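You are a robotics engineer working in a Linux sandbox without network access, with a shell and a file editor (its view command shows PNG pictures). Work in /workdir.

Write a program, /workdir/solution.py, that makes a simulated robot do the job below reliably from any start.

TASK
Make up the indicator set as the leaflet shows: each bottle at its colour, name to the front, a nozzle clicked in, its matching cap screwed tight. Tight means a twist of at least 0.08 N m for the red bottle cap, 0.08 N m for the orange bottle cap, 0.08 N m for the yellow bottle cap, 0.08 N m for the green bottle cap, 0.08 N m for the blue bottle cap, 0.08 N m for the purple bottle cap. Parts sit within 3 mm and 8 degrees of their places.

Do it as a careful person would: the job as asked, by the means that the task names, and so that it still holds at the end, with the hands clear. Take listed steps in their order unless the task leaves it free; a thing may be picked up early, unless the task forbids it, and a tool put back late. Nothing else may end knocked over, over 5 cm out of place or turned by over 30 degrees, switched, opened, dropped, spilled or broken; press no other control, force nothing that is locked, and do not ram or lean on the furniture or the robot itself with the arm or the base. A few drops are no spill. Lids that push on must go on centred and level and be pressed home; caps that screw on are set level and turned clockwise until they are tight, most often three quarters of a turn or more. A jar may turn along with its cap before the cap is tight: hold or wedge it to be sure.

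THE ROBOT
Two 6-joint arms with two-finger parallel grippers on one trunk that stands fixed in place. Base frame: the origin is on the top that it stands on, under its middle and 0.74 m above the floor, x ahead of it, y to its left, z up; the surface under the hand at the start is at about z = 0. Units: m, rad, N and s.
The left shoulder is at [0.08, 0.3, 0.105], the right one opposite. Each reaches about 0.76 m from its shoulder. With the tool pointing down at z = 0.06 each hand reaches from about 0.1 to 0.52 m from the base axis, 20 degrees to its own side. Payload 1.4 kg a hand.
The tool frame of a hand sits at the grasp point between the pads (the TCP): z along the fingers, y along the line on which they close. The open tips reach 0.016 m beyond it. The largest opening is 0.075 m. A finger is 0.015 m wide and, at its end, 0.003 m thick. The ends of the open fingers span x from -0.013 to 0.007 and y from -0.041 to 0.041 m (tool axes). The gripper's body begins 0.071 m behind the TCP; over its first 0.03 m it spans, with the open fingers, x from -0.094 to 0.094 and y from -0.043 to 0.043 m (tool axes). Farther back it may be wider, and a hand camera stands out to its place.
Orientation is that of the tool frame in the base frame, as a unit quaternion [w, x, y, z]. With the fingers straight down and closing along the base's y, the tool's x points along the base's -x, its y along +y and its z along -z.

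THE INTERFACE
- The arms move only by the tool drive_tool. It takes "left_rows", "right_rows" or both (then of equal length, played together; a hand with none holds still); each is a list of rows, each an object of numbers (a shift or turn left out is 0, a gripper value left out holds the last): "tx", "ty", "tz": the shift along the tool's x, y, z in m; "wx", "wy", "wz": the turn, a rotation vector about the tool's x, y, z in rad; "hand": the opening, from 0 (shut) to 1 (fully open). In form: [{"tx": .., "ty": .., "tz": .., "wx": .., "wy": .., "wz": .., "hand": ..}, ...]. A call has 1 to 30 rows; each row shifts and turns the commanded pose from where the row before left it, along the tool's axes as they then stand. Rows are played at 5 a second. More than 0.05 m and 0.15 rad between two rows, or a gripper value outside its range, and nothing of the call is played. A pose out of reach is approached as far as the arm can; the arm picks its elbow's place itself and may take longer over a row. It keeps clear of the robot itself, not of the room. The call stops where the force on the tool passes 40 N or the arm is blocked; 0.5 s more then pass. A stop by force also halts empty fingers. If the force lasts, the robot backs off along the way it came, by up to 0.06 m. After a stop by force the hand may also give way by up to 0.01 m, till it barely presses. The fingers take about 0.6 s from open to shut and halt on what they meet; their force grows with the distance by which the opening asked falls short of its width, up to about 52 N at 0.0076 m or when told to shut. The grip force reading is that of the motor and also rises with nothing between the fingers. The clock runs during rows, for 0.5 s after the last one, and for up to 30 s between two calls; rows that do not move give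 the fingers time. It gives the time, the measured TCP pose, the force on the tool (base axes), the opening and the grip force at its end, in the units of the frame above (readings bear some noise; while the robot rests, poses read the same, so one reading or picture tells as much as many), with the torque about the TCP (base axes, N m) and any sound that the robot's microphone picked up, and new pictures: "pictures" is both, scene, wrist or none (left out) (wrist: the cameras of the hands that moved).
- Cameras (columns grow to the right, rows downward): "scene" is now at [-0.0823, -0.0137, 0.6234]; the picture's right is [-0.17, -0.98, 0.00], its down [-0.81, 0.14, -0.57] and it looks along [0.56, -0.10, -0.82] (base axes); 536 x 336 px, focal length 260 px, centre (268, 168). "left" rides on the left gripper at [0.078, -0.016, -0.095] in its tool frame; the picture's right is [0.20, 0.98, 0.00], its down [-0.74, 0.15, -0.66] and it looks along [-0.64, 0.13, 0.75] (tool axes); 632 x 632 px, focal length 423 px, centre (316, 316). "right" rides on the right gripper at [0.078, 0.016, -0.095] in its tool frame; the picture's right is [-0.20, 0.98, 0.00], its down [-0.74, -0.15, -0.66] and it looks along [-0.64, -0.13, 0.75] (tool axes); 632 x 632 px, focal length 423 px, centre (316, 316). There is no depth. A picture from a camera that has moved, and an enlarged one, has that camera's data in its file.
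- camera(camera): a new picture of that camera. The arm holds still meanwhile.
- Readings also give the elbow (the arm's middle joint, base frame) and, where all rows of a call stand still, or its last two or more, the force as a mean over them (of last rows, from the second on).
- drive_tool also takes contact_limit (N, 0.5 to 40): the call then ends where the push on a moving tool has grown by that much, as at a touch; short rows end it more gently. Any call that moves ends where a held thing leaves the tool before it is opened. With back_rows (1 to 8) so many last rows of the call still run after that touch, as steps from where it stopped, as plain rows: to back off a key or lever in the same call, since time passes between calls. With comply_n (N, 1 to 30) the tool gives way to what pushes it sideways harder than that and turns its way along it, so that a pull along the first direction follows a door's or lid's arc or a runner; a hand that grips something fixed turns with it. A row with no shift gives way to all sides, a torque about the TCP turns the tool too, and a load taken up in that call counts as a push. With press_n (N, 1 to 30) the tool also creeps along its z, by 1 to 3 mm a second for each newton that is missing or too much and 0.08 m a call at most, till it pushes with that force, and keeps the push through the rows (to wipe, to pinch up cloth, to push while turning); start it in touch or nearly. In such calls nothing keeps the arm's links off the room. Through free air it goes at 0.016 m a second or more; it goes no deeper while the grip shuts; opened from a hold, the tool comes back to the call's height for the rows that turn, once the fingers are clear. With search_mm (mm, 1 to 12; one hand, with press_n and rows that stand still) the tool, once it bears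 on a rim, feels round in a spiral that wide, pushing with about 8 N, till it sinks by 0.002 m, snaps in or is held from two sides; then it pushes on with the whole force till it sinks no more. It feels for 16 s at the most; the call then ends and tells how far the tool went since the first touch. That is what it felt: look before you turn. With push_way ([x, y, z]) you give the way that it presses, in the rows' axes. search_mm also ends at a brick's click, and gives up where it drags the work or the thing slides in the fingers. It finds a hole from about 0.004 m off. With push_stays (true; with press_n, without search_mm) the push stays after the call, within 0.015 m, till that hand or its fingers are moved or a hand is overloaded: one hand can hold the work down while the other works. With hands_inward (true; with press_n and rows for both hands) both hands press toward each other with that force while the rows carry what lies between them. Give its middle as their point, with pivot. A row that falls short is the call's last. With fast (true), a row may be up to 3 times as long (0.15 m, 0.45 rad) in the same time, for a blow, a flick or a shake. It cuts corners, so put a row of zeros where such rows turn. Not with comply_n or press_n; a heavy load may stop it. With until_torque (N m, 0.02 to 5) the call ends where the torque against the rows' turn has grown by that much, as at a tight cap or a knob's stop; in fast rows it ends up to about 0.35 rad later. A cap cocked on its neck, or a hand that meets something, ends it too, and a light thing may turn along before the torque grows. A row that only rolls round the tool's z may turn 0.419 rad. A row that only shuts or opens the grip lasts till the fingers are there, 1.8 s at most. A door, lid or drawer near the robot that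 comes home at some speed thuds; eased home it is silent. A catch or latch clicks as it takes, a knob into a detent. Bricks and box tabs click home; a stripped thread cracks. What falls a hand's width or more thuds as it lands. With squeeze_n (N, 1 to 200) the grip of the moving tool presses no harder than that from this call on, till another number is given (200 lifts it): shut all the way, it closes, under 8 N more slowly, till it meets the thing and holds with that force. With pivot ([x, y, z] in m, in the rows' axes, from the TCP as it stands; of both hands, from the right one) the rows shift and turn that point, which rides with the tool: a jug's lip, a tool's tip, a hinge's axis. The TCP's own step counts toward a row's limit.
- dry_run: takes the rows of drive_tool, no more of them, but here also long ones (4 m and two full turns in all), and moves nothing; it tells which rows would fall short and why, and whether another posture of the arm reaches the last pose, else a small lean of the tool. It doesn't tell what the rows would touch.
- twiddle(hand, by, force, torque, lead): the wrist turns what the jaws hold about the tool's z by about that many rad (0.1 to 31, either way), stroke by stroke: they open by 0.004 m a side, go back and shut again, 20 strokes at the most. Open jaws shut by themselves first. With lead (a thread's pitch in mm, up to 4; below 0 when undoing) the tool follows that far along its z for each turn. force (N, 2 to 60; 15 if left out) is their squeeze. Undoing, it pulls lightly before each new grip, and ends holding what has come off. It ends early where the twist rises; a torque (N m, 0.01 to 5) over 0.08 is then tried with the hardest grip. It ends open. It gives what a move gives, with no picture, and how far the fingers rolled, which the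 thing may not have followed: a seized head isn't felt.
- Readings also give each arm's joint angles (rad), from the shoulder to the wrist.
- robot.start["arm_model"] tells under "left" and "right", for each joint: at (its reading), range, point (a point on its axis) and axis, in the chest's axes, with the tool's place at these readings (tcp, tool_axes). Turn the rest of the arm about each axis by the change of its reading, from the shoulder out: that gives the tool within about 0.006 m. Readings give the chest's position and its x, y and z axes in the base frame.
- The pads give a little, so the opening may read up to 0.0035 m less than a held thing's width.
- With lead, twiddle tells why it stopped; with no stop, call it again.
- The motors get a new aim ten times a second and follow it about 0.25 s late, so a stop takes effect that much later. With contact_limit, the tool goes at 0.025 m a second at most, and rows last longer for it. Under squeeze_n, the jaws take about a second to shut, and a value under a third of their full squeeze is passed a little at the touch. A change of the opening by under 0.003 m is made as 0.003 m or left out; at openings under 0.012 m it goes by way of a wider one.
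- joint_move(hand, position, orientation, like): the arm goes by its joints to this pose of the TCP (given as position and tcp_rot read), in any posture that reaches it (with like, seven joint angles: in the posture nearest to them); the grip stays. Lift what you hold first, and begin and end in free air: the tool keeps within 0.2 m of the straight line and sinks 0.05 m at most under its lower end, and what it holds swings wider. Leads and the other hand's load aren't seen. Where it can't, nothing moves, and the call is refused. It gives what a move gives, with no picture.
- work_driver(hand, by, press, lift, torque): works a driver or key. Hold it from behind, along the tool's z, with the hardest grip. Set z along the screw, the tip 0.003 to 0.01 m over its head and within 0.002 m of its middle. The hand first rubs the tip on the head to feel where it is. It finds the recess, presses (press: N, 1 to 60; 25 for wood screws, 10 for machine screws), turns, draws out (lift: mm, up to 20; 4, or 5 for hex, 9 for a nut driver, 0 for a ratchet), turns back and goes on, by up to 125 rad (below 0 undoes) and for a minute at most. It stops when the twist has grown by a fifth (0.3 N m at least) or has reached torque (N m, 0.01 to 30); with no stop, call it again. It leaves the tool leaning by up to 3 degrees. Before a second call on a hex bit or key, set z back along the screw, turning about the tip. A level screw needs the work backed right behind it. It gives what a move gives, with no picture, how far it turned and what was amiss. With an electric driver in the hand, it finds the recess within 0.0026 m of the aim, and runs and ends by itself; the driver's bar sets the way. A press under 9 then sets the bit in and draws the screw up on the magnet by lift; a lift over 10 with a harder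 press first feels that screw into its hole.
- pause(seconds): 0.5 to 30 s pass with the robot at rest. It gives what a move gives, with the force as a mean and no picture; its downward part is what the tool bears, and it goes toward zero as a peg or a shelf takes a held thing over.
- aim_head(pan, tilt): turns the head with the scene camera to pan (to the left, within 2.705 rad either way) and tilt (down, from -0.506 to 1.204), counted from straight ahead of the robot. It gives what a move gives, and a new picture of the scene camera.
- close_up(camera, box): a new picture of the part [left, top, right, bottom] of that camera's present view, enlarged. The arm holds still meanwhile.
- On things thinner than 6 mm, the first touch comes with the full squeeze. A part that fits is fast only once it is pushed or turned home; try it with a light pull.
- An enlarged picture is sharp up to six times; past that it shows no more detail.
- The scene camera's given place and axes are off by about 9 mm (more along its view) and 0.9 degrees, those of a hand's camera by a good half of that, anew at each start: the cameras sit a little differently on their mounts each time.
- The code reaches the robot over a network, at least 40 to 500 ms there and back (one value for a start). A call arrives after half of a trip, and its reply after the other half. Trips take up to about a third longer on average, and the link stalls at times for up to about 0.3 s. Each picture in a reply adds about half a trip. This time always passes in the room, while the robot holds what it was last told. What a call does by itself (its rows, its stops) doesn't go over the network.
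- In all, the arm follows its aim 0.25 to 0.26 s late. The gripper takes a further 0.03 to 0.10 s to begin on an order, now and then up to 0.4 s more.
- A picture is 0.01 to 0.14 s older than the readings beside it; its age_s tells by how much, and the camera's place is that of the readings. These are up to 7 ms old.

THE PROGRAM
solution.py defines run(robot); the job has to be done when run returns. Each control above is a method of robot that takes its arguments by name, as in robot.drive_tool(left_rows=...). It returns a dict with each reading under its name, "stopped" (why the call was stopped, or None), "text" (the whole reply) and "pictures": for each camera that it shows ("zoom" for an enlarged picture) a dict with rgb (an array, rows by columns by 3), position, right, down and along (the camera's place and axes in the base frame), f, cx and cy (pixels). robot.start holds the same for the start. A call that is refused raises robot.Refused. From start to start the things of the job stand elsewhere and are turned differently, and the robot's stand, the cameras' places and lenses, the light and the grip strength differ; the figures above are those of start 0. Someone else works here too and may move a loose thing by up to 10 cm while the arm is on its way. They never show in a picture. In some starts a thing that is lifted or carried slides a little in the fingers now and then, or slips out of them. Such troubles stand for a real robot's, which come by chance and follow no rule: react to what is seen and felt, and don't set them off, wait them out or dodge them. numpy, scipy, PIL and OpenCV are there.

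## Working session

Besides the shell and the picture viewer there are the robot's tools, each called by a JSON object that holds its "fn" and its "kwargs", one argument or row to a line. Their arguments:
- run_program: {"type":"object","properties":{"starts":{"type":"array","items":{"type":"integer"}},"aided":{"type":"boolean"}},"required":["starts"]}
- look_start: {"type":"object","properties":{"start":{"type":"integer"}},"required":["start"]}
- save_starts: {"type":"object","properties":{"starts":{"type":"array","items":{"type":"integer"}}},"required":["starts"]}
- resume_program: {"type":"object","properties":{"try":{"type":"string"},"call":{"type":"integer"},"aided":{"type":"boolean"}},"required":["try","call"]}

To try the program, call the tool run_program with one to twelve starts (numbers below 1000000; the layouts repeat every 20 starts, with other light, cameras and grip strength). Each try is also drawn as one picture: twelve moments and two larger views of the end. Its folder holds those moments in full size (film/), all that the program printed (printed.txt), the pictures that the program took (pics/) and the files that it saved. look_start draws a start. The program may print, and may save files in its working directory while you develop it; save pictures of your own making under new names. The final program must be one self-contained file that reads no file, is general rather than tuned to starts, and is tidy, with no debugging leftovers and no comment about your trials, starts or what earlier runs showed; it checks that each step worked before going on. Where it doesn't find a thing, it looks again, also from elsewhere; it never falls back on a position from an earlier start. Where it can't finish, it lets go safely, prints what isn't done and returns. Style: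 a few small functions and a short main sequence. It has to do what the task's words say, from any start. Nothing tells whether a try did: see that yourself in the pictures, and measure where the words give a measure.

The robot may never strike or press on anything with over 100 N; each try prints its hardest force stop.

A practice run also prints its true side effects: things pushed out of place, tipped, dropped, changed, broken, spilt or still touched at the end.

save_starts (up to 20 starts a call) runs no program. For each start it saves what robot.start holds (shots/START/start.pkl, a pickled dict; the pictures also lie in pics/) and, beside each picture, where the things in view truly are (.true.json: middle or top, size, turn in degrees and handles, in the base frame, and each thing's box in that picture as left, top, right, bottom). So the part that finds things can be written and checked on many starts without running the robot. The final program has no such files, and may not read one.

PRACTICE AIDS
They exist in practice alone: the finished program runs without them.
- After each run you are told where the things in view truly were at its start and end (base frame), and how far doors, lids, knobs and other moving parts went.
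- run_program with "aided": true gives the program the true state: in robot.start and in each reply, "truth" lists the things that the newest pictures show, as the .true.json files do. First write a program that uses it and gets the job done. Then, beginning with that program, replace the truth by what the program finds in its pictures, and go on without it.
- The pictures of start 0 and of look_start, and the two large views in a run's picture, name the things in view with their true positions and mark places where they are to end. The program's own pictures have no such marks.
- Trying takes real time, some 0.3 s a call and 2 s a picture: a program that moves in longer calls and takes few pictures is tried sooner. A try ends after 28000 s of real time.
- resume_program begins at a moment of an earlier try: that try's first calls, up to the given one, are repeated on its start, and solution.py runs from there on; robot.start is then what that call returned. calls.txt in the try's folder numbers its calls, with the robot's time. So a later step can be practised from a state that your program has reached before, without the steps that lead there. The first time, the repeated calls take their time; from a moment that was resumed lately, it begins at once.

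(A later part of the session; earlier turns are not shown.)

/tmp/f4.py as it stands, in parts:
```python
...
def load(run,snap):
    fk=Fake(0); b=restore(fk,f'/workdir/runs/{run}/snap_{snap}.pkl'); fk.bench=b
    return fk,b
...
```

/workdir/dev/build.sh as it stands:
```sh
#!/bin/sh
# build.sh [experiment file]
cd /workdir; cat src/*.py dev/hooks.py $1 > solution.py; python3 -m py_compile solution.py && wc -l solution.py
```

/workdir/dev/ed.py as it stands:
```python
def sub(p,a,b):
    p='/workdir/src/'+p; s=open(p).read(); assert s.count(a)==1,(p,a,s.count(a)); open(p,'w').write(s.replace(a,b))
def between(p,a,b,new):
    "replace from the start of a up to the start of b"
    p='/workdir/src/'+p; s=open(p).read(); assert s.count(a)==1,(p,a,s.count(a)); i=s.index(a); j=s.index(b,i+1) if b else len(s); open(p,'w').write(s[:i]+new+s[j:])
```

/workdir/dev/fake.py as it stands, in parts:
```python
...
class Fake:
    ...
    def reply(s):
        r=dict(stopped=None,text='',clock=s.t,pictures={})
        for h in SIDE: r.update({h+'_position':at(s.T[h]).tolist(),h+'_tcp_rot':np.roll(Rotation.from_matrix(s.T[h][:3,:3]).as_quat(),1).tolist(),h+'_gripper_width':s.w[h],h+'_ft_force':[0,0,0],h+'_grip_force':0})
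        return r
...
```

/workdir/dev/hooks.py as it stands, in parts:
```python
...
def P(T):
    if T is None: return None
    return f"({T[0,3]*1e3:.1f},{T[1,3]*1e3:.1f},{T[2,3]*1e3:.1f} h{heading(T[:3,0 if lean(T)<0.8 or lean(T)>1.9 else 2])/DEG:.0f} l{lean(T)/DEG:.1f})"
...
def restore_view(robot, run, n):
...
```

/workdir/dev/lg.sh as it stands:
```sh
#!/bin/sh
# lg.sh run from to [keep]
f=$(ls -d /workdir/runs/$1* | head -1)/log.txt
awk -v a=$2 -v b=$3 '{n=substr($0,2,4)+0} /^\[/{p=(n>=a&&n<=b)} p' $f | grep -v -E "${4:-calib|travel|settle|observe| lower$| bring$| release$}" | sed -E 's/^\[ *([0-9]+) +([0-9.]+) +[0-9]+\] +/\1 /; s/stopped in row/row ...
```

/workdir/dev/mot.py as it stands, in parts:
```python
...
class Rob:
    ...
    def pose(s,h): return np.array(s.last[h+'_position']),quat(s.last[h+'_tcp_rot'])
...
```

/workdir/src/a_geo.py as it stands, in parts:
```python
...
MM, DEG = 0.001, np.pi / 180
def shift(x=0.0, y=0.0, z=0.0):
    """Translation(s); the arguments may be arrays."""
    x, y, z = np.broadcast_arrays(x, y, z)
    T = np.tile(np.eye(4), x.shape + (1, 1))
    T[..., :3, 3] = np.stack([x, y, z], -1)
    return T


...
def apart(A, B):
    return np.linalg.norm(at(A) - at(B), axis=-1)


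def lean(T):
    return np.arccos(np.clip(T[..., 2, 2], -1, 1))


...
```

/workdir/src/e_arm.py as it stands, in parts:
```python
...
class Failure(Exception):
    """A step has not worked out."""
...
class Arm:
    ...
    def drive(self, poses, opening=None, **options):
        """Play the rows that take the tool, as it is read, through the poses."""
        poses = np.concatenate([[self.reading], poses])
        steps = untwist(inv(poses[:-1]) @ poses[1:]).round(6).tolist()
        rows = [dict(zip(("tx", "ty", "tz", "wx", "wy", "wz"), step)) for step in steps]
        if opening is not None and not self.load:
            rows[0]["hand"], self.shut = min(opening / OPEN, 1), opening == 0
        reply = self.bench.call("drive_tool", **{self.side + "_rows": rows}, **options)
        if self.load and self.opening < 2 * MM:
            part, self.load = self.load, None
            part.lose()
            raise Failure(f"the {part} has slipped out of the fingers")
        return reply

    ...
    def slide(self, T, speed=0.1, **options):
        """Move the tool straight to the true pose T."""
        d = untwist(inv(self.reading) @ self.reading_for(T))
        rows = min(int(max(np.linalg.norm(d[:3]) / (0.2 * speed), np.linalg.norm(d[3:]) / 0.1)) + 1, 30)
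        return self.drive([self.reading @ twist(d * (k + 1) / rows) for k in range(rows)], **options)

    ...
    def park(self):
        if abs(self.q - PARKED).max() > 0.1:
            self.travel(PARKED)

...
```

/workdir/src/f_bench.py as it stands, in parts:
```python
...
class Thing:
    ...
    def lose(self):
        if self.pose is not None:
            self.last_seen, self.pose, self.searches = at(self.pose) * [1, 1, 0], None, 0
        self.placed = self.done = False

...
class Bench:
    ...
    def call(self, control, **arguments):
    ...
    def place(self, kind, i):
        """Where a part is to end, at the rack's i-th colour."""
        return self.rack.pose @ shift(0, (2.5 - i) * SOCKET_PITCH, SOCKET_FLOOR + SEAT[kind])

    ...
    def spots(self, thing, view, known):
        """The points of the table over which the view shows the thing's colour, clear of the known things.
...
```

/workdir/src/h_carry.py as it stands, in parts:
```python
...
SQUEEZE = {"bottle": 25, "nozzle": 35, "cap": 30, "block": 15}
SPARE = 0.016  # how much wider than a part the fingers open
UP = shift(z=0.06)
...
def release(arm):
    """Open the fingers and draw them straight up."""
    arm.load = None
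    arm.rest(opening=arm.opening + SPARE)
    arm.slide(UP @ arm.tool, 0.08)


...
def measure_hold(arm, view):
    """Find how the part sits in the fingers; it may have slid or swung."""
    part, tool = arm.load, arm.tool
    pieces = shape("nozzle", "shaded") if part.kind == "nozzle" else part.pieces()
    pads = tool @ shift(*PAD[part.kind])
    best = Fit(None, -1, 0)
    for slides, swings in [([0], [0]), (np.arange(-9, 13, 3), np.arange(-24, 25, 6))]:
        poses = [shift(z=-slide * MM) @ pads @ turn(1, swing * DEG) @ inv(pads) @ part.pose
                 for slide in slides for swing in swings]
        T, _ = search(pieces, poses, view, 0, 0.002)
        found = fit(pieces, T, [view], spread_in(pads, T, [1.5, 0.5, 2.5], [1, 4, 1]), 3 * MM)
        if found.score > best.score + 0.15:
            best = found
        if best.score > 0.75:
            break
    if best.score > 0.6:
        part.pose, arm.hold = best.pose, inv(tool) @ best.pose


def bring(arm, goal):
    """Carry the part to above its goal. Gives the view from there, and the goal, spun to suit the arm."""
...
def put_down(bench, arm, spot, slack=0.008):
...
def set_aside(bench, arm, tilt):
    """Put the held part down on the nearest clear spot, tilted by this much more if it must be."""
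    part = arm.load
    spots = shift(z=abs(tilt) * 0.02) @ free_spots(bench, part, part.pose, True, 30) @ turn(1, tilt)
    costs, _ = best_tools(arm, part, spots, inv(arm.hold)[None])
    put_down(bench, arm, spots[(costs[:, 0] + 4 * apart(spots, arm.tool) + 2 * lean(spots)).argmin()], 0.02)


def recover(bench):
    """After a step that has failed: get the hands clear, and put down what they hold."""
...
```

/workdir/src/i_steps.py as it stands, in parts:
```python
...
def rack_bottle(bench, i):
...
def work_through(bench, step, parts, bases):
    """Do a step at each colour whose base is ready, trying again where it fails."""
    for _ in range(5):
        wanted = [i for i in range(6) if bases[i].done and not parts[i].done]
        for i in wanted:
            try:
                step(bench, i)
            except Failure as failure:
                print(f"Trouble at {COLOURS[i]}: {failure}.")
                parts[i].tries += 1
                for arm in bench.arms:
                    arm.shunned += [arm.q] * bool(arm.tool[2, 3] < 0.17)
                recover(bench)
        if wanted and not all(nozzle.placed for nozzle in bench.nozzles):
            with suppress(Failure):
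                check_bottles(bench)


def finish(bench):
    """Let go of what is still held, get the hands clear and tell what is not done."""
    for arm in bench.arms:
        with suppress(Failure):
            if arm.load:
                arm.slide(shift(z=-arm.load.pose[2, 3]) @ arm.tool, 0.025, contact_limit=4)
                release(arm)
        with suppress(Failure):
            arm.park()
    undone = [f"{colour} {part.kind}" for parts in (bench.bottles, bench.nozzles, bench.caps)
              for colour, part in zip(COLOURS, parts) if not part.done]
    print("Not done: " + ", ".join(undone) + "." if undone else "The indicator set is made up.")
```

```bash
cd /workdir && python3 - <<'E'
import pickle
st,rs=pickle.load(open('runs/045_start120/replies.pkl','rb'))
for n,c,a,r in rs:
    if n in (556,557,558): print(n,c,a,r['text'][:900],'\n')
E
dev/lg.sh 045_start120 558 900 'calib|travel|settle|observe| lower$| bring$| release$|stroke|squeeze|until_torque|SNAP' | grep -E "plan|draw|FAIL|screw_cap" | head -40
```

```text
556 drive_tool {} clock: 1138.5
left_position: [0.2954, 0.2987, 0.2065]
left_tcp_rot: [0.092, -0.002, 0.996, 0.0]
left_ft_force: [-0.7, -0.4, 0.2]
left_ft_torque: [0.01, 0.01, 0.01]
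left_gripper_width: 0.0475
left_grip_force: 0.0
left_joint angles: [0.005, -0.089, 0.0, 1.564, 1.484, 1.573, 0.009]
left_elbow: [0.057, 0.2999, 0.368]
right_position: [0.1808, -0.3586, 0.1109]
right_tcp_rot: [-0.118, 0.182, 0.973, 0.083]
right_ft_force: [0.4, -0.1, 0.2]
right_ft_torque: [0.02, 0.01, 0.05]
right_gripper_width: 0.0326
right_grip_force: 0.1
right_joint angles: [-0.506, -0.106, 0.0, 2.066, 1.457, 1.489, -0.147]
right_elbow: [0.0532, -0.296, 0.3678]
right joints allow a turn about the tool's z of: [1.745, -1.396]
chest position: [-0.0, -0.0002, 0.1049]
chest axes: [[1.0, 0.0, 0.0], [0.0, 1.0, 0.0], [0.0, 0.0, 1.0]]
head pan, tilt: [-0.176, 0.942] 

557 drive_tool {} clock: 1140.4
left_position: [0.2954, 0.2987, 0.2065]
left_tcp_rot: [0.092, -0.002, 0.996, 0.0]
left_ft_force: [-0.1, 0.0, -0.7]
left_ft_torque: [0.03, 0.02, 0.02]
left_gripper_width: 0.0475
left_grip_force: 0.0
left_joint angles: [0.005, -0.089, 0.0, 1.564, 1.484, 1.573, 0.009]
left_elbow: [0.057, 0.2999, 0.368]
right_position: [0.1382, -0.3288, 0.0861]
right_tcp_rot: [-0.227, 0.475, 0.844, 0.102]
right_ft_force: [0.8, -0.3, 0.7]
right_ft_torque: [0.01, 0.01, 0.03]
right_gripper_width: 0.0326
right_grip_force: 0.0
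right_joint angles: [-0.716, -0.105, 0.0, 2.286, 1.452, 1.464, 0.283]
right_elbow: [0.054, -0.295, 0.3678]
right hand out of reach, approached as far as the arm can: row 6 (row 6: the arm would meet the robot's body; short by 0.003 m and 0.052 rad)
right joints allow a turn about the tool's z of: [0.0, -0.349]
chest position: [-0.0, -0.0002, 0.1049]
chest axes: [[1.0, 0.0, 0.0 

558 drive_tool {} clock: 1141.3
left_position: [0.2954, 0.2988, 0.2065]
left_tcp_rot: [0.092, -0.002, 0.996, 0.0]
left_ft_force: [0.3, 0.0, 0.3]
left_ft_torque: [-0.02, 0.01, 0.02]
left_gripper_width: 0.0475
left_grip_force: 0.0
left_joint angles: [0.005, -0.089, 0.0, 1.564, 1.484, 1.573, 0.009]
left_elbow: [0.057, 0.2999, 0.368]
right_position: [0.1382, -0.3288, 0.086]
right_tcp_rot: [-0.227, 0.476, 0.843, 0.103]
right_ft_force: [0.2, -0.7, 0.7]
right_ft_torque: [-0.01, -0.01, 0.03]
right_gripper_width: 0.0326
right_grip_force: 0.0
right_joint angles: [-0.717, -0.105, 0.0, 2.286, 1.452, 1.466, 0.284]
right_elbow: [0.054, -0.295, 0.3678]
right hand out of reach, approached as far as the arm can: row 1 (row 1: the arm would meet the robot's body; short by 0.01 m and 0.0 rad)
right joints allow a turn about the tool's z of: [0.0, -0.349]
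chest position: [-0.0, -0.0002, 0.1049]
chest axes: [[1.0, 0.0, 0.0],  

558 screw_cap 3
558 plan green cap (301.5,-492.6,12.5 h-24 l90.0) [0. 0. 0. 0.] right cost 7.08 (313.4,-497.9,21.5 h156 l180.0) spot (207.3,-440.0,12.5 h-150 l90.0) cpu 1.1
576 plan green cap (207.9,-438.9,12.5 h-150 l90.0) [0. 0. 0. 0.] right cost 4.99 (192.2,-448.0,19.9 h30 l145.0) spot (310.0,-390.0,2.0 h0 l15.0) cpu 1.1
592 plan green cap (310.7,-390.4,0.0 h0 l0.0) [0. 0. 0. 0.] right cost 0.52 (310.7,-390.4,22.0 h165 l180.0) spot None cpu 0.2
643 screw_cap 4
643 plan blue cap (244.5,-410.4,0.0 h-5 l0.0) [0. 0. 0. 0.] right cost 0.36 (244.5,-410.4,22.0 h160 l180.0) spot None cpu 0.0
710 screw_cap 5
710 plan purple cap (370.7,-432.9,12.5 h87 l90.0) [0. 0. 0. 0.] right cost 5.45 (371.6,-414.1,19.4 h87 l140.0) spot (190.0,-450.0,2.0 h30 l15.0) cpu 1.5
728 plan purple cap (190.3,-449.2,0.0 h30 l0.0) [0. 0. 0. 0.] right cost 0.31 (190.3,-449.2,22.0 h150 l180.0) spot None cpu 0.1
782 screw_cap 2
782 plan yellow cap (140.7,-311.0,0.0 h0 l0.0) [0. 0. 0. 0.] left cost inf (134.3,-311.0,6.6 h0 l45.0) spot None cpu 0.4
782 draw_clear yellow cap
799 plan yellow cap (167.7,-399.6,0.0 h-0 l0.0) [0. 0. 0. 0.] right cost 0.42 (167.7,-399.6,22.0 h-165 l180.0) spot None cpu 0.1
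```

```bash
cd /workdir && python3 - <<'E'
exec(open('dev/ed.py').read())
sub('h_carry.py','''SPARE = 0.016  # how much''','''SLIDE = {"bottle": 30, "nozzle": 12, "cap": 12}  # how far (mm) a part can slide down and still be held
SPARE = 0.016  # how much''')
sub('h_carry.py','(np.arange(-9, 13, 3), np.arange(-24, 25, 6))]:','(np.arange(-9, SLIDE[part.kind] + 1, 3), np.arange(-24, 25, 6))]:')
sub('h_carry.py','''    put_down(bench, arm, spots[(costs[:, 0] + 4 * apart(spots, arm.tool) + 2 * lean(spots)).argmin()], 0.02)
''','''    best = (costs[:, 0] + 4 * apart(spots, arm.tool) + 2 * lean(spots)).argmin()
    put_down(bench, arm, spots[best], SLIDE[part.kind] * MM + 0.008)


def let_go(arm):
    """Lower the held part until it touches, and leave it there."""
    part = arm.load
    arm.slide(shift(z=-part.pose[2, 3]) @ arm.tool, 0.025, contact_limit=4)
    release(arm)
    part.lose()
''')
sub('h_carry.py','''        if arm.load:
            raise Failure(f"the {arm.load} cannot be put down")
''','''        with suppress(Failure):
            if arm.load:
                let_go(arm)
''')
between('i_steps.py','def finish(bench):','    undone = ','''def finish(bench):
    """Get the hands empty and clear, and tell what is not done."""
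    for arm in bench.arms:
        with suppress(Failure):
            if arm.load:
                let_go(arm)
            arm.park()
''')
E
dev/build.sh; sed -n 255,275p src/h_carry.py; grep -n "" runs/045_start125/calls.txt | sed -n 84,95p
```

```text
1978 solution.py
def measure_hold(arm, view):
    """Find how the part sits in the fingers; it may have slid or swung."""
    part, tool = arm.load, arm.tool
    pieces = shape("nozzle", "shaded") if part.kind == "nozzle" else part.pieces()
    pads = tool @ shift(*PAD[part.kind])
    best = Fit(None, -1, 0)
    for slides, swings in [([0], [0]), (np.arange(-9, SLIDE[part.kind] + 1, 3), np.arange(-24, 25, 6))]:
        poses = [shift(z=-slide * MM) @ pads @ turn(1, swing * DEG) @ inv(pads) @ part.pose
                 for slide in slides for swing in swings]
        T, _ = search(pieces, poses, view, 0, 0.002)
        found = fit(pieces, T, [view], spread_in(pads, T, [1.5, 0.5, 2.5], [1, 4, 1]), 3 * MM)
        if found.score > best.score + 0.15:
            best = found
        if best.score > 0.75:
            break
    if best.score > 0.6:
        part.pose, arm.hold = best.pose, inv(tool) @ best.pose


def bring(arm, goal):
    """Carry the part to above its goal. Gives the view from there, and the goal, spun to suit the arm."""
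84:84 174.8 s drive_tool
85:85 192.4 s drive_tool
86:86 194.1 s drive_tool
87:87 195.2 s drive_tool
88:88 196.1 s drive_tool
89:89 199.2 s drive_tool
90:90 200.1 s drive_tool
91:91 201.1 s drive_tool
92:92 202.6 s drive_tool
93:93 220.1 s drive_tool
94:94 221.8 s drive_tool
95:95 223.4 s drive_tool
```

```bash
cd /workdir && cat > /tmp/x_a.py <<'E'
def experiment(robot):
    bench, arm = restore_view(robot, '045_start125', 71)
    part = arm.load
    goal = bench.place("bottle", 1)
    global fetch
    _fetch = fetch
    fetch = lambda *a: arm
    rack_bottle(bench, 1)
    print(part.done, P(part.pose))
E
dev/build.sh /tmp/x_a.py
```

```text
1987 solution.py
```

{"fn": "resume_program", "kwargs": {
  "try": "045_start125",
  "call": 71
}}

```text
start 125: the program ran to its end; ended at 175 s after 14 calls; force stops 0; side effects: none; picture: runs/046_start125/film.png
truly, at the start (base frame, m): red dropper bottle middle [0.453, 0.331, 0.038], turned -72.0 degrees; orange dropper bottle middle [0.194, 0.173, 0.038], turned -63.0 degrees; yellow dropper bottle middle [0.303, 0.449, 0.038], turned -76.0 degrees; green dropper bottle middle [0.216, 0.347, 0.038], turned -49.0 degrees; blue dropper bottle middle [0.376, 0.157, 0.038], turned -85.0 degrees; purple dropper bottle middle [0.418, 0.236, 0.038], turned -66.0 degrees; red bottle cap middle [0.27, -0.391, 0.02], turned -61.0 degrees; orange bottle cap middle [0.496, -0.278, 0.013], turned -120.0 degrees; yellow bottle cap middle [0.205, -0.29, 0.02], turned -110.0 degrees; green bottle cap middle [0.4, -0.37, 0.02], turned -82.0 degrees; blue bottle cap middle [0.252, -0.332, 0.02], turned -69.0 degrees; dropper nozzle middle [0.41, -0.168, 0.007], turned -123.0 degrees; purple bottle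 cap middle [0.353, -0.251, 0.013], turned 97.0 degrees; nozzle block middle [0.417, -0.017, 0.008], turned -89.0 degrees; leaflet middle [0.584, 0.053, 0.133], turned -99.0 degrees; blue test lead middle [0.25, -0.684, 0.003]
truly, at the end (base frame, m): red dropper bottle middle [0.28, 0.133, 0.043], turned -90.0 degrees; orange dropper bottle middle [0.28, 0.075, 0.043], turned -91.0 degrees; green dropper bottle middle [0.216, 0.347, 0.038], turned -49.0 degrees; blue dropper bottle middle [0.376, 0.157, 0.038], turned -85.0 degrees; purple dropper bottle middle [0.418, 0.236, 0.038], turned -66.0 degrees; dropper nozzle middle [0.415, 0.096, 0.024], turned -89.0 degrees; red bottle cap middle [0.27, -0.391, 0.02], turned -61.0 degrees; dropper nozzle middle [0.416, 0.051, 0.024], turned -89.0 degrees; orange bottle cap middle [0.496, -0.278, 0.013], turned -120.0 degrees; dropper nozzle middle [0.417, 0.006, 0.024], turned -89.0 degrees; yellow bottle cap middle [0.205, -0.29, 0.02], turned -110.0 degrees; dropper nozzle middle [0.417, -0.039, 0.024], turned -89.0 degrees; green bottle cap middle [0.4, -0.37, 0.02], turned -82.0 degrees; blue bottle cap middle [0.252, -0.332, 0.02], turned -69.0 degrees; dropper nozzle middle [0.41, -0.168, 0.007], turned -123.0 degrees; purple bottle cap middle [0.353, -0.251, 0.013], turned 97.0 degrees
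True (277.8,65.0,5.0 h-0 l0.0)
calls 85 clock 174.5 real 130 cpu 3
```

```bash
cd /workdir && cat > /tmp/x_b.py <<'E'
def experiment(robot):
    global measure_hold
    bench, arm = restore_view(robot, '045_start125', 71)
    keep = measure_hold
    measure_hold = lambda *a: None
    recover(bench)
    measure_hold = keep
    print('load', arm.load, P(bench.bottles[1].pose))
    rack_bottle(bench, 1)
    print(bench.bottles[1].done)
    # last resort: a bottle is let go wherever the hand is
    b = bench.bottles[2]
    arm = fetch(bench, b, bench.place("bottle", 2))
    bring(arm, bench.place("bottle", 2) @ shift(-0.03, 0.01, 0.01))
    let_go(arm)
    work_through(bench, rack_bottle, bench.bottles, [bench.rack] * 3 + [bench.leaflet] * 3)
    finish(bench)
E
dev/build.sh /tmp/x_b.py
```

```text
1995 solution.py
```

{"fn": "resume_program", "kwargs": {
  "try": "045_start125",
  "call": 71
}}

```text
start 125: the program ran to its end; ended at 198 s after 31 calls; force stops 0; side effects: none; picture: runs/047_start125/film.png
truly, at the start (base frame, m): red dropper bottle middle [0.453, 0.331, 0.038], turned -72.0 degrees; orange dropper bottle middle [0.194, 0.173, 0.038], turned -63.0 degrees; yellow dropper bottle middle [0.303, 0.449, 0.038], turned -76.0 degrees; green dropper bottle middle [0.216, 0.347, 0.038], turned -49.0 degrees; blue dropper bottle middle [0.376, 0.157, 0.038], turned -85.0 degrees; purple dropper bottle middle [0.418, 0.236, 0.038], turned -66.0 degrees; red bottle cap middle [0.27, -0.391, 0.02], turned -61.0 degrees; orange bottle cap middle [0.496, -0.278, 0.013], turned -120.0 degrees; yellow bottle cap middle [0.205, -0.29, 0.02], turned -110.0 degrees; green bottle cap middle [0.4, -0.37, 0.02], turned -82.0 degrees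; blue bottle cap middle [0.252, -0.332, 0.02], turned -69.0 degrees; dropper nozzle middle [0.41, -0.168, 0.007], turned -123.0 degrees; purple bottle cap middle [0.353, -0.251, 0.013], turned 97.0 degrees; nozzle block middle [0.417, -0.017, 0.008], turned -89.0 degrees; leaflet middle [0.584, 0.053, 0.133], turned -99.0 degrees; blue test lead middle [0.25, -0.684, 0.003]
truly, at the end (base frame, m): red dropper bottle middle [0.28, 0.133, 0.043], turned -90.0 degrees; orange dropper bottle middle [0.28, 0.075, 0.043], turned -90.0 degrees; yellow dropper bottle middle [0.344, 0.423, 0.02], turned -122.0 degrees; green dropper bottle middle [0.216, 0.347, 0.038], turned -49.0 degrees; blue dropper bottle middle [0.376, 0.157, 0.038], turned -85.0 degrees; purple dropper bottle middle [0.418, 0.236, 0.038], turned -66.0 degrees; red bottle cap middle [0.27, -0.391, 0.02], turned -61.0 degrees; orange bottle cap middle [0.496, -0.278, 0.013], turned -120.0 degrees; yellow bottle cap middle [0.205, -0.29, 0.02], turned -110.0 degrees; green bottle cap middle [0.4, -0.37, 0.02], turned -82.0 degrees; blue bottle cap middle [0.252, -0.332, 0.02], turned -69.0 degrees; dropper nozzle middle [0.41, -0.168, 0.007], turned -123.0 degrees; purple bottle cap middle [0.353, -0.251, 0.013], turned 97.0 degrees; nozzle block middle [0.417, -0.017, 0.008], turned -89.0 degrees; blue banana plug middle [0.107, -0.662, 0.007], turned -90.0 degrees
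load None (161.6,119.5,0.0 h30 l0.0)
True
ing)
    ~~~~~~~~~~^^^^^^^^^^^^^^^^^^
  File "solution.py", line 661, in swing
    raise Failure(f"the {self.side} arm was stopped on its way")
<run_path>.Failure: the left arm was stopped on its way

calls 102 clock 197.4 real 57 cpu 9
```

```bash
cd /workdir && tail -40 runs/047_start125/log.txt | cut -c1-260; python3 - <<'E'
import pickle
st,rs=pickle.load(open('runs/047_start125/replies.pkl','rb'))
for n,c,a,r in rs[-3:]:
    print(n,c,a,r['stopped'],r.get('heard'),r['left_gripper_width'],r['left_position'],r['left_grip_force'])
E
```

```text
[  91  176.9    42]      call drive_tool left {'contact_limit': 5} tool (277.9,69.8,52.4 h90 l179.5) w31.5 F [-1.1, -0.2, 1.2] g 21.4 stop: stopped in row 10 (left hand): the force on the tool changed by as much as  {}
[  91  176.9    42]    release
[  94  180.6    45]   calib left 13 jump [0.4 -0.2 -0.2 | -0.1 -0.0 0.0] resid [0.5 -0.4 -0.3 | -0.1 -0.0 0.1] sd [0.39 0.55 0.58 0.34 0.25 0.09]
[  94  180.6    45]   rise orange bottle 0.8 [0.2 0.0 0.8 | 0.0 0.5 0.4] score 0.96 shown 1.00
[  94  180.6    45]  SNAP rack_bottle1
[  94  180.6    45]  plan yellow bottle (302.5,433.6,0.0 h14 l0.0) [ 1.7 -1.3  0.   0. ] left cost 0.61 (298.6,432.7,49.0 h-166 l180.0) spot None cpu 0.1
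[  94  180.6    45]  pick yellow bottle
[  95  184.7    47]   travel left 1 [27. 11. 96. 73. -3. 13.] [1.1 0.8 1.0 | -0.1 -0.1 -0.4] cpu 0.0
[  96  185.7    50]   observe cpu 1.5 yellow bottle 5.0 LOST []
[  97  188.2    51]   settle 1 [1.3 -4.5 1.1 | -0.1 -0.1 -0.7] -> [-0.0 -1.6 0.9 | -0.1 -0.1 -0.0]
[  98  191.6    52]   call drive_tool left {'contact_limit': 8} tool (298.4,436.7,50.7 h-166 l179.7) w47.5 F [0.2, -0.3, 0.2] g 0.1 stop:  {}
[  99  192.5    53]   settle 1 [0.0 -1.0 1.7 | 0.0 -0.3 0.2] -> [-0.4 -0.7 -0.3 | 0.0 -0.1 -0.1]
[ 100  194.3    54]   call drive_tool left {'squeeze_n': 25} tool (298.5,437.2,48.4 h-166 l179.8) w31.5 F [0.9, 0.7, 1.0] g 20.8 stop:  {}
[ 101  196.2    56]  bring
[ 102  197.4    57]   call drive_tool left {} tool (301.1,435.6,108.8 h-167 l179.8) w12.9 F [1.1, 0.3, 0.0] g 0.1 stop: stopped in row 1 (left hand): the held thing left the tool; the commanded p {}
[ 102  197.4    57]   FAIL bring the left arm was stopped on its way
[ 102  197.4    57]  Traceback (most recent call last):
  File "solution.py", line 1962, in run
    try: globals().get('experiment', _run)(robot)
         ~~~~~~~~~~~~~~~~~~~~~~~~~~~~~~~~~^^^^^^^
  File "solution.py", line 1992, in experiment
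    bring(arm, bench.place("bottle", 2) @ shift(-0.03, 0.01, 0.01))
    ~~~~~^^^^^^^^^^^^^^^^^^^^^^^^^^^^^^^^^^^^^^^^^^^^^^^^^^^^^^^^^^
  File "solution.py", line 1913, in w
    try: r = f(*a, **k)
             ~^^^^^^^^^
  File "solution.py", line 1550, in bring
    arm.travel(arm.joints_for(UP @ tools[0, 0]))
    ~~~~~~~~~~^^^^^^^^^^^^^^^^^^^^^^^^^^^^^^^^^^
  File "solution.py", line 1913, in w
    try: r = f(*a, **k)
             ~^^^^^^^^^
  File "solution.py", line 738, in travel
    self.swing(posture, opening)
    ~~~~~~~~~~^^^^^^^^^^^^^^^^^^
  File "solution.py", line 661, in swing
    raise Failure(f"the {self.side} arm was stopped on its way")
<run_path>.Failure: the left arm was stopped on its way

[ 102  197.4    57]  END
100 drive_tool {'squeeze_n': 25} None None 0.0315 [0.2975, 0.4483, 0.0473] 20.8
101 drive_tool {} None None 0.0308 [0.2977, 0.4486, 0.1019] 15.8
102 drive_tool {} stopped in row 1 (left hand): the held thing left the tool; the commanded pose is now the measured one None 0.0129 [0.3014, 0.4456, 0.1078] 0.1
```

```bash
cd /workdir && grep -h -A2 "left the tool" runs/0[2-4]*/log.txt | grep -v "^--" | cut -c1-210 | sed -E 's/call drive_tool //; s/stop: stopped in//' | head -90
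```

```text
[ 464 1042.2  1581]      left {} tool (130.8,-89.8,85.9 h91 l134.2) w0.0 F [0.0, 0.6, 0.5] g 0.1  row 3 (left hand): the held thing left the tool; the commanded p {'heard': 'thud
[ 464 1042.2  1581]      FAIL bring the nozzle has slipped out of the fingers
[ 464 1042.2  1581]     FAIL put_down the nozzle has slipped out of the fingers
[ 590 1311.5  1993]      right {} tool (134.8,-133.6,100.2 h-76 l139.8) w0.0 F [-1.3, -0.3, 0.2] g 40.0  row 13 (right hand): the held thing left the tool; the commanded {'heard'
[ 590 1311.5  1993]      FAIL bring the nozzle has slipped out of the fingers
[ 590 1311.5  1993]     FAIL put_down the nozzle has slipped out of the fingers
[ 628 1397.7  2120]      right {'contact_limit': 5} tool (158.5,-446.1,37.0 h90 l134.8) w0.0 F [-0.2, -0.2, 0.0] g 0.0  row 10 (right hand): the held thing left the tool; the com
[ 628 1397.7  2120]      FAIL lower the nozzle has slipped out of the fingers
[ 628 1397.7  2120]     FAIL put_down the nozzle has slipped out of the fingers
[1035 2357.2  3633]      right {} tool (190.8,-351.8,84.5 h90 l159.8) w0.0 F [-1.4, 0.2, -0.8] g 33.6  row 7 (right hand): the held thing left the tool; the commanded  {}
[1035 2357.2  3633]      FAIL bring the red cap has slipped out of the fingers
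[1035 2357.2  3633]     FAIL put_down the red cap has slipped out of the fingers
[1345 3043.2  4908]      right {} tool (191.4,-443.3,131.2 h113 l172.4) w0.0 F [-0.8, -0.7, -0.2] g 44.2  row 2 (right hand): the held thing left the tool; the commanded  {}
[1345 3043.2  4908]      FAIL bring the nozzle has slipped out of the fingers
[1345 3043.2  4908]     FAIL put_down the nozzle has slipped out of the fingers
[ 328  604.2  1003]     left {} tool (410.1,32.1,87.5 h151 l171.6) w0.0 F [-1.5, 0.3, -0.6] g 0.1  row 5 (left hand): the held thing left the tool; the commanded p {}
[ 328  604.2  1003]     FAIL pick the nozzle has slipped out of the fingers
[ 328  604.2  1003]    FAIL set_in the nozzle has slipped out of the fingers
[ 605 1257.3  1646]     right {} tool (160.8,-450.7,80.3 h29 l145.0) w6.4 F [-0.1, -0.5, -1.4] g 0.2  row 6 (right hand): the held thing left the tool; the commanded  {}
[ 605 1257.3  1646]    put_down
[ 605 1257.3  1646]     bring
[ 498 1022.0  1405]      right {'contact_limit': 5} tool (277.6,-419.6,67.1 h151 l134.5) w0.0 F [0.2, 0.3, 1.3] g 24.7  row 4 (right hand): the held thing left the tool; the comm
[ 498 1022.0  1405]      FAIL lower the green cap has slipped out of the fingers
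[ 498 1022.0  1405]     FAIL put_down the green cap has slipped out of the fingers
[ 286  543.9   818]     left {} tool (228.5,77.0,153.4 h176 l179.3) w0.6 F [-1.2, 2.1, -1.4] g 0.0  row 5 (left hand): the held thing left the tool; the commanded p {'heard': 'th
[ 286  543.9   818]     FAIL bring the nozzle has slipped out of the fingers
[ 286  543.9   818]    FAIL set_in the nozzle has slipped out of the fingers
[ 562 1038.3  1526]      right {} tool (205.5,-365.0,92.4 h-125 l176.1) w0.0 F [0.9, 0.4, -0.2] g 28.3  row 5 (right hand): the held thing left the tool; the commanded  {}
[ 562 1038.3  1526]      FAIL bring the green cap has slipped out of the fingers
[ 562 1038.3  1526]     FAIL put_down the green cap has slipped out of the fingers
[ 593 1090.9  1595]     right {} tool (163.1,-416.3,76.7 h60 l149.8) w3.1 F [0.3, -0.4, -0.5] g 0.1  row 6 (right hand): the held thing left the tool; the commanded  {}
[ 593 1090.9  1595]    put_down
[ 593 1090.9  1595]     bring
[ 725 1309.3  1902]      right {'contact_limit': 5} tool (250.6,-449.4,34.3 h-90 l144.9) w4.6 F [-0.3, -0.1, -0.4] g 0.1  row 11 (right hand): the held thing left the tool; the c
[ 725 1309.3  1902]     FAIL put_down the green cap cannot be got down to the table
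[ 725 1309.3  1902]    FAIL set_in the green cap cannot be got down to the table
[ 323  671.3  1004]      left {} tool (332.6,86.4,81.2 h171 l145.7) w0.0 F [0.7, -0.8, 0.1] g 0.1  row 1 (left hand): the held thing left the tool; the commanded p {}
[ 323  671.3  1004]      FAIL bring the nozzle has slipped out of the fingers
[ 323  671.3  1004]     FAIL put_down the nozzle has slipped out of the fingers
[ 102  197.4    57]   left {} tool (301.1,435.6,108.8 h-167 l179.8) w12.9 F [1.1, 0.3, 0.0] g 0.1  row 1 (left hand): the held thing left the tool; the commanded p {}
[ 102  197.4    57]   FAIL bring the left arm was stopped on its way
[ 102  197.4    57]  Traceback (most recent call last):
```

```bash
cd /workdir && python3 - <<'E'
exec(open('dev/ed.py').read())
sub('e_arm.py','''        if self.load and self.opening < 2 * MM:
''','''        if self.load and "left the tool" in str(reply["stopped"]):
            self.bench.call("pause", seconds=0.6)  # time for empty fingers to close
        if self.load and self.opening < 2 * MM:
''')
s=open('/tmp/x_b.py').read()
s=s.replace('''    arm = fetch(bench, b, bench.place("bottle", 2))
    bring(arm, bench.place("bottle", 2) @ shift(-0.03, 0.01, 0.01))
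    let_go(arm)
''','''    for _ in range(4):
        try:
            arm = fetch(bench, b, bench.place("bottle", 2))
            bring(arm, bench.place("bottle", 2) @ shift(-0.03, 0.01, 0.01))
            let_go(arm)
            break
        except Failure as e:
            print(e); recover(bench)
''')
open('/tmp/x_b.py','w').write(s)
E
dev/build.sh /tmp/x_b.py
```

```text
2002 solution.py
```

{"fn": "resume_program", "kwargs": {
  "try": "045_start125",
  "call": 71
}}

```text
start 125: the program ran to its end; ended at 248 s after 60 calls; force stops 0; side effects: none; picture: runs/048_start125/film.png
truly, at the start (base frame, m): red dropper bottle middle [0.453, 0.331, 0.038], turned -72.0 degrees; orange dropper bottle middle [0.194, 0.173, 0.038], turned -63.0 degrees; yellow dropper bottle middle [0.303, 0.449, 0.038], turned -76.0 degrees; green dropper bottle middle [0.216, 0.347, 0.038], turned -49.0 degrees; blue dropper bottle middle [0.376, 0.157, 0.038], turned -85.0 degrees; purple dropper bottle middle [0.418, 0.236, 0.038], turned -66.0 degrees; red bottle cap middle [0.27, -0.391, 0.02], turned -61.0 degrees; orange bottle cap middle [0.496, -0.278, 0.013], turned -120.0 degrees; yellow bottle cap middle [0.205, -0.29, 0.02], turned -110.0 degrees; green bottle cap middle [0.4, -0.37, 0.02], turned -82.0 degrees; blue bottle cap middle [0.252, -0.332, 0.02], turned -69.0 degrees; dropper nozzle middle [0.41, -0.168, 0.007], turned -123.0 degrees; purple bottle cap middle [0.353, -0.251, 0.013], turned 97.0 degrees; nozzle block middle [0.417, -0.017, 0.008], turned -89.0 degrees; leaflet middle [0.584, 0.053, 0.133], turned -99.0 degrees; blue test lead middle [0.25, -0.684, 0.003]
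truly, at the end (base frame, m): red dropper bottle middle [0.28, 0.133, 0.043], turned -90.0 degrees; orange dropper bottle middle [0.28, 0.075, 0.043], turned -90.0 degrees; yellow dropper bottle middle [0.28, 0.017, 0.043], turned -90.0 degrees; green dropper bottle middle [0.216, 0.347, 0.038], turned -49.0 degrees; blue dropper bottle middle [0.376, 0.157, 0.038], turned -85.0 degrees; purple dropper bottle middle [0.418, 0.236, 0.038], turned -66.0 degrees; dropper nozzle middle [0.415, 0.096, 0.024], turned -89.0 degrees; red bottle cap middle [0.27, -0.391, 0.02], turned -61.0 degrees; dropper nozzle middle [0.416, 0.051, 0.024], turned -89.0 degrees; orange bottle cap middle [0.496, -0.278, 0.013], turned -120.0 degrees; dropper nozzle middle [0.417, 0.006, 0.024], turned -89.0 degrees; yellow bottle cap middle [0.205, -0.29, 0.02], turned -110.0 degrees; dropper nozzle middle [0.417, -0.039, 0.024], turned -89.0 degrees; green bottle cap middle [0.4, -0.37, 0.02], turned -82.0 degrees; dropper nozzle middle [0.418, -0.084, 0.024], turned -89.0 degrees; blue bottle cap middle [0.252, -0.332, 0.02], turned -69.0 degrees
load None (160.0,118.5,0.0 h30 l0.0)
True
Not done: green bottle, blue bottle, purple bottle, red nozzle, orange nozzle, yellow nozzle, green nozzle, blue nozzle, purple nozzle, red cap, orange cap, yellow cap, green cap, blue cap, purple cap.
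calls 131 clock 247.1 real 102 cpu 15
```

```bash
cd /workdir && dev/build.sh
```

```text
1980 solution.py
```

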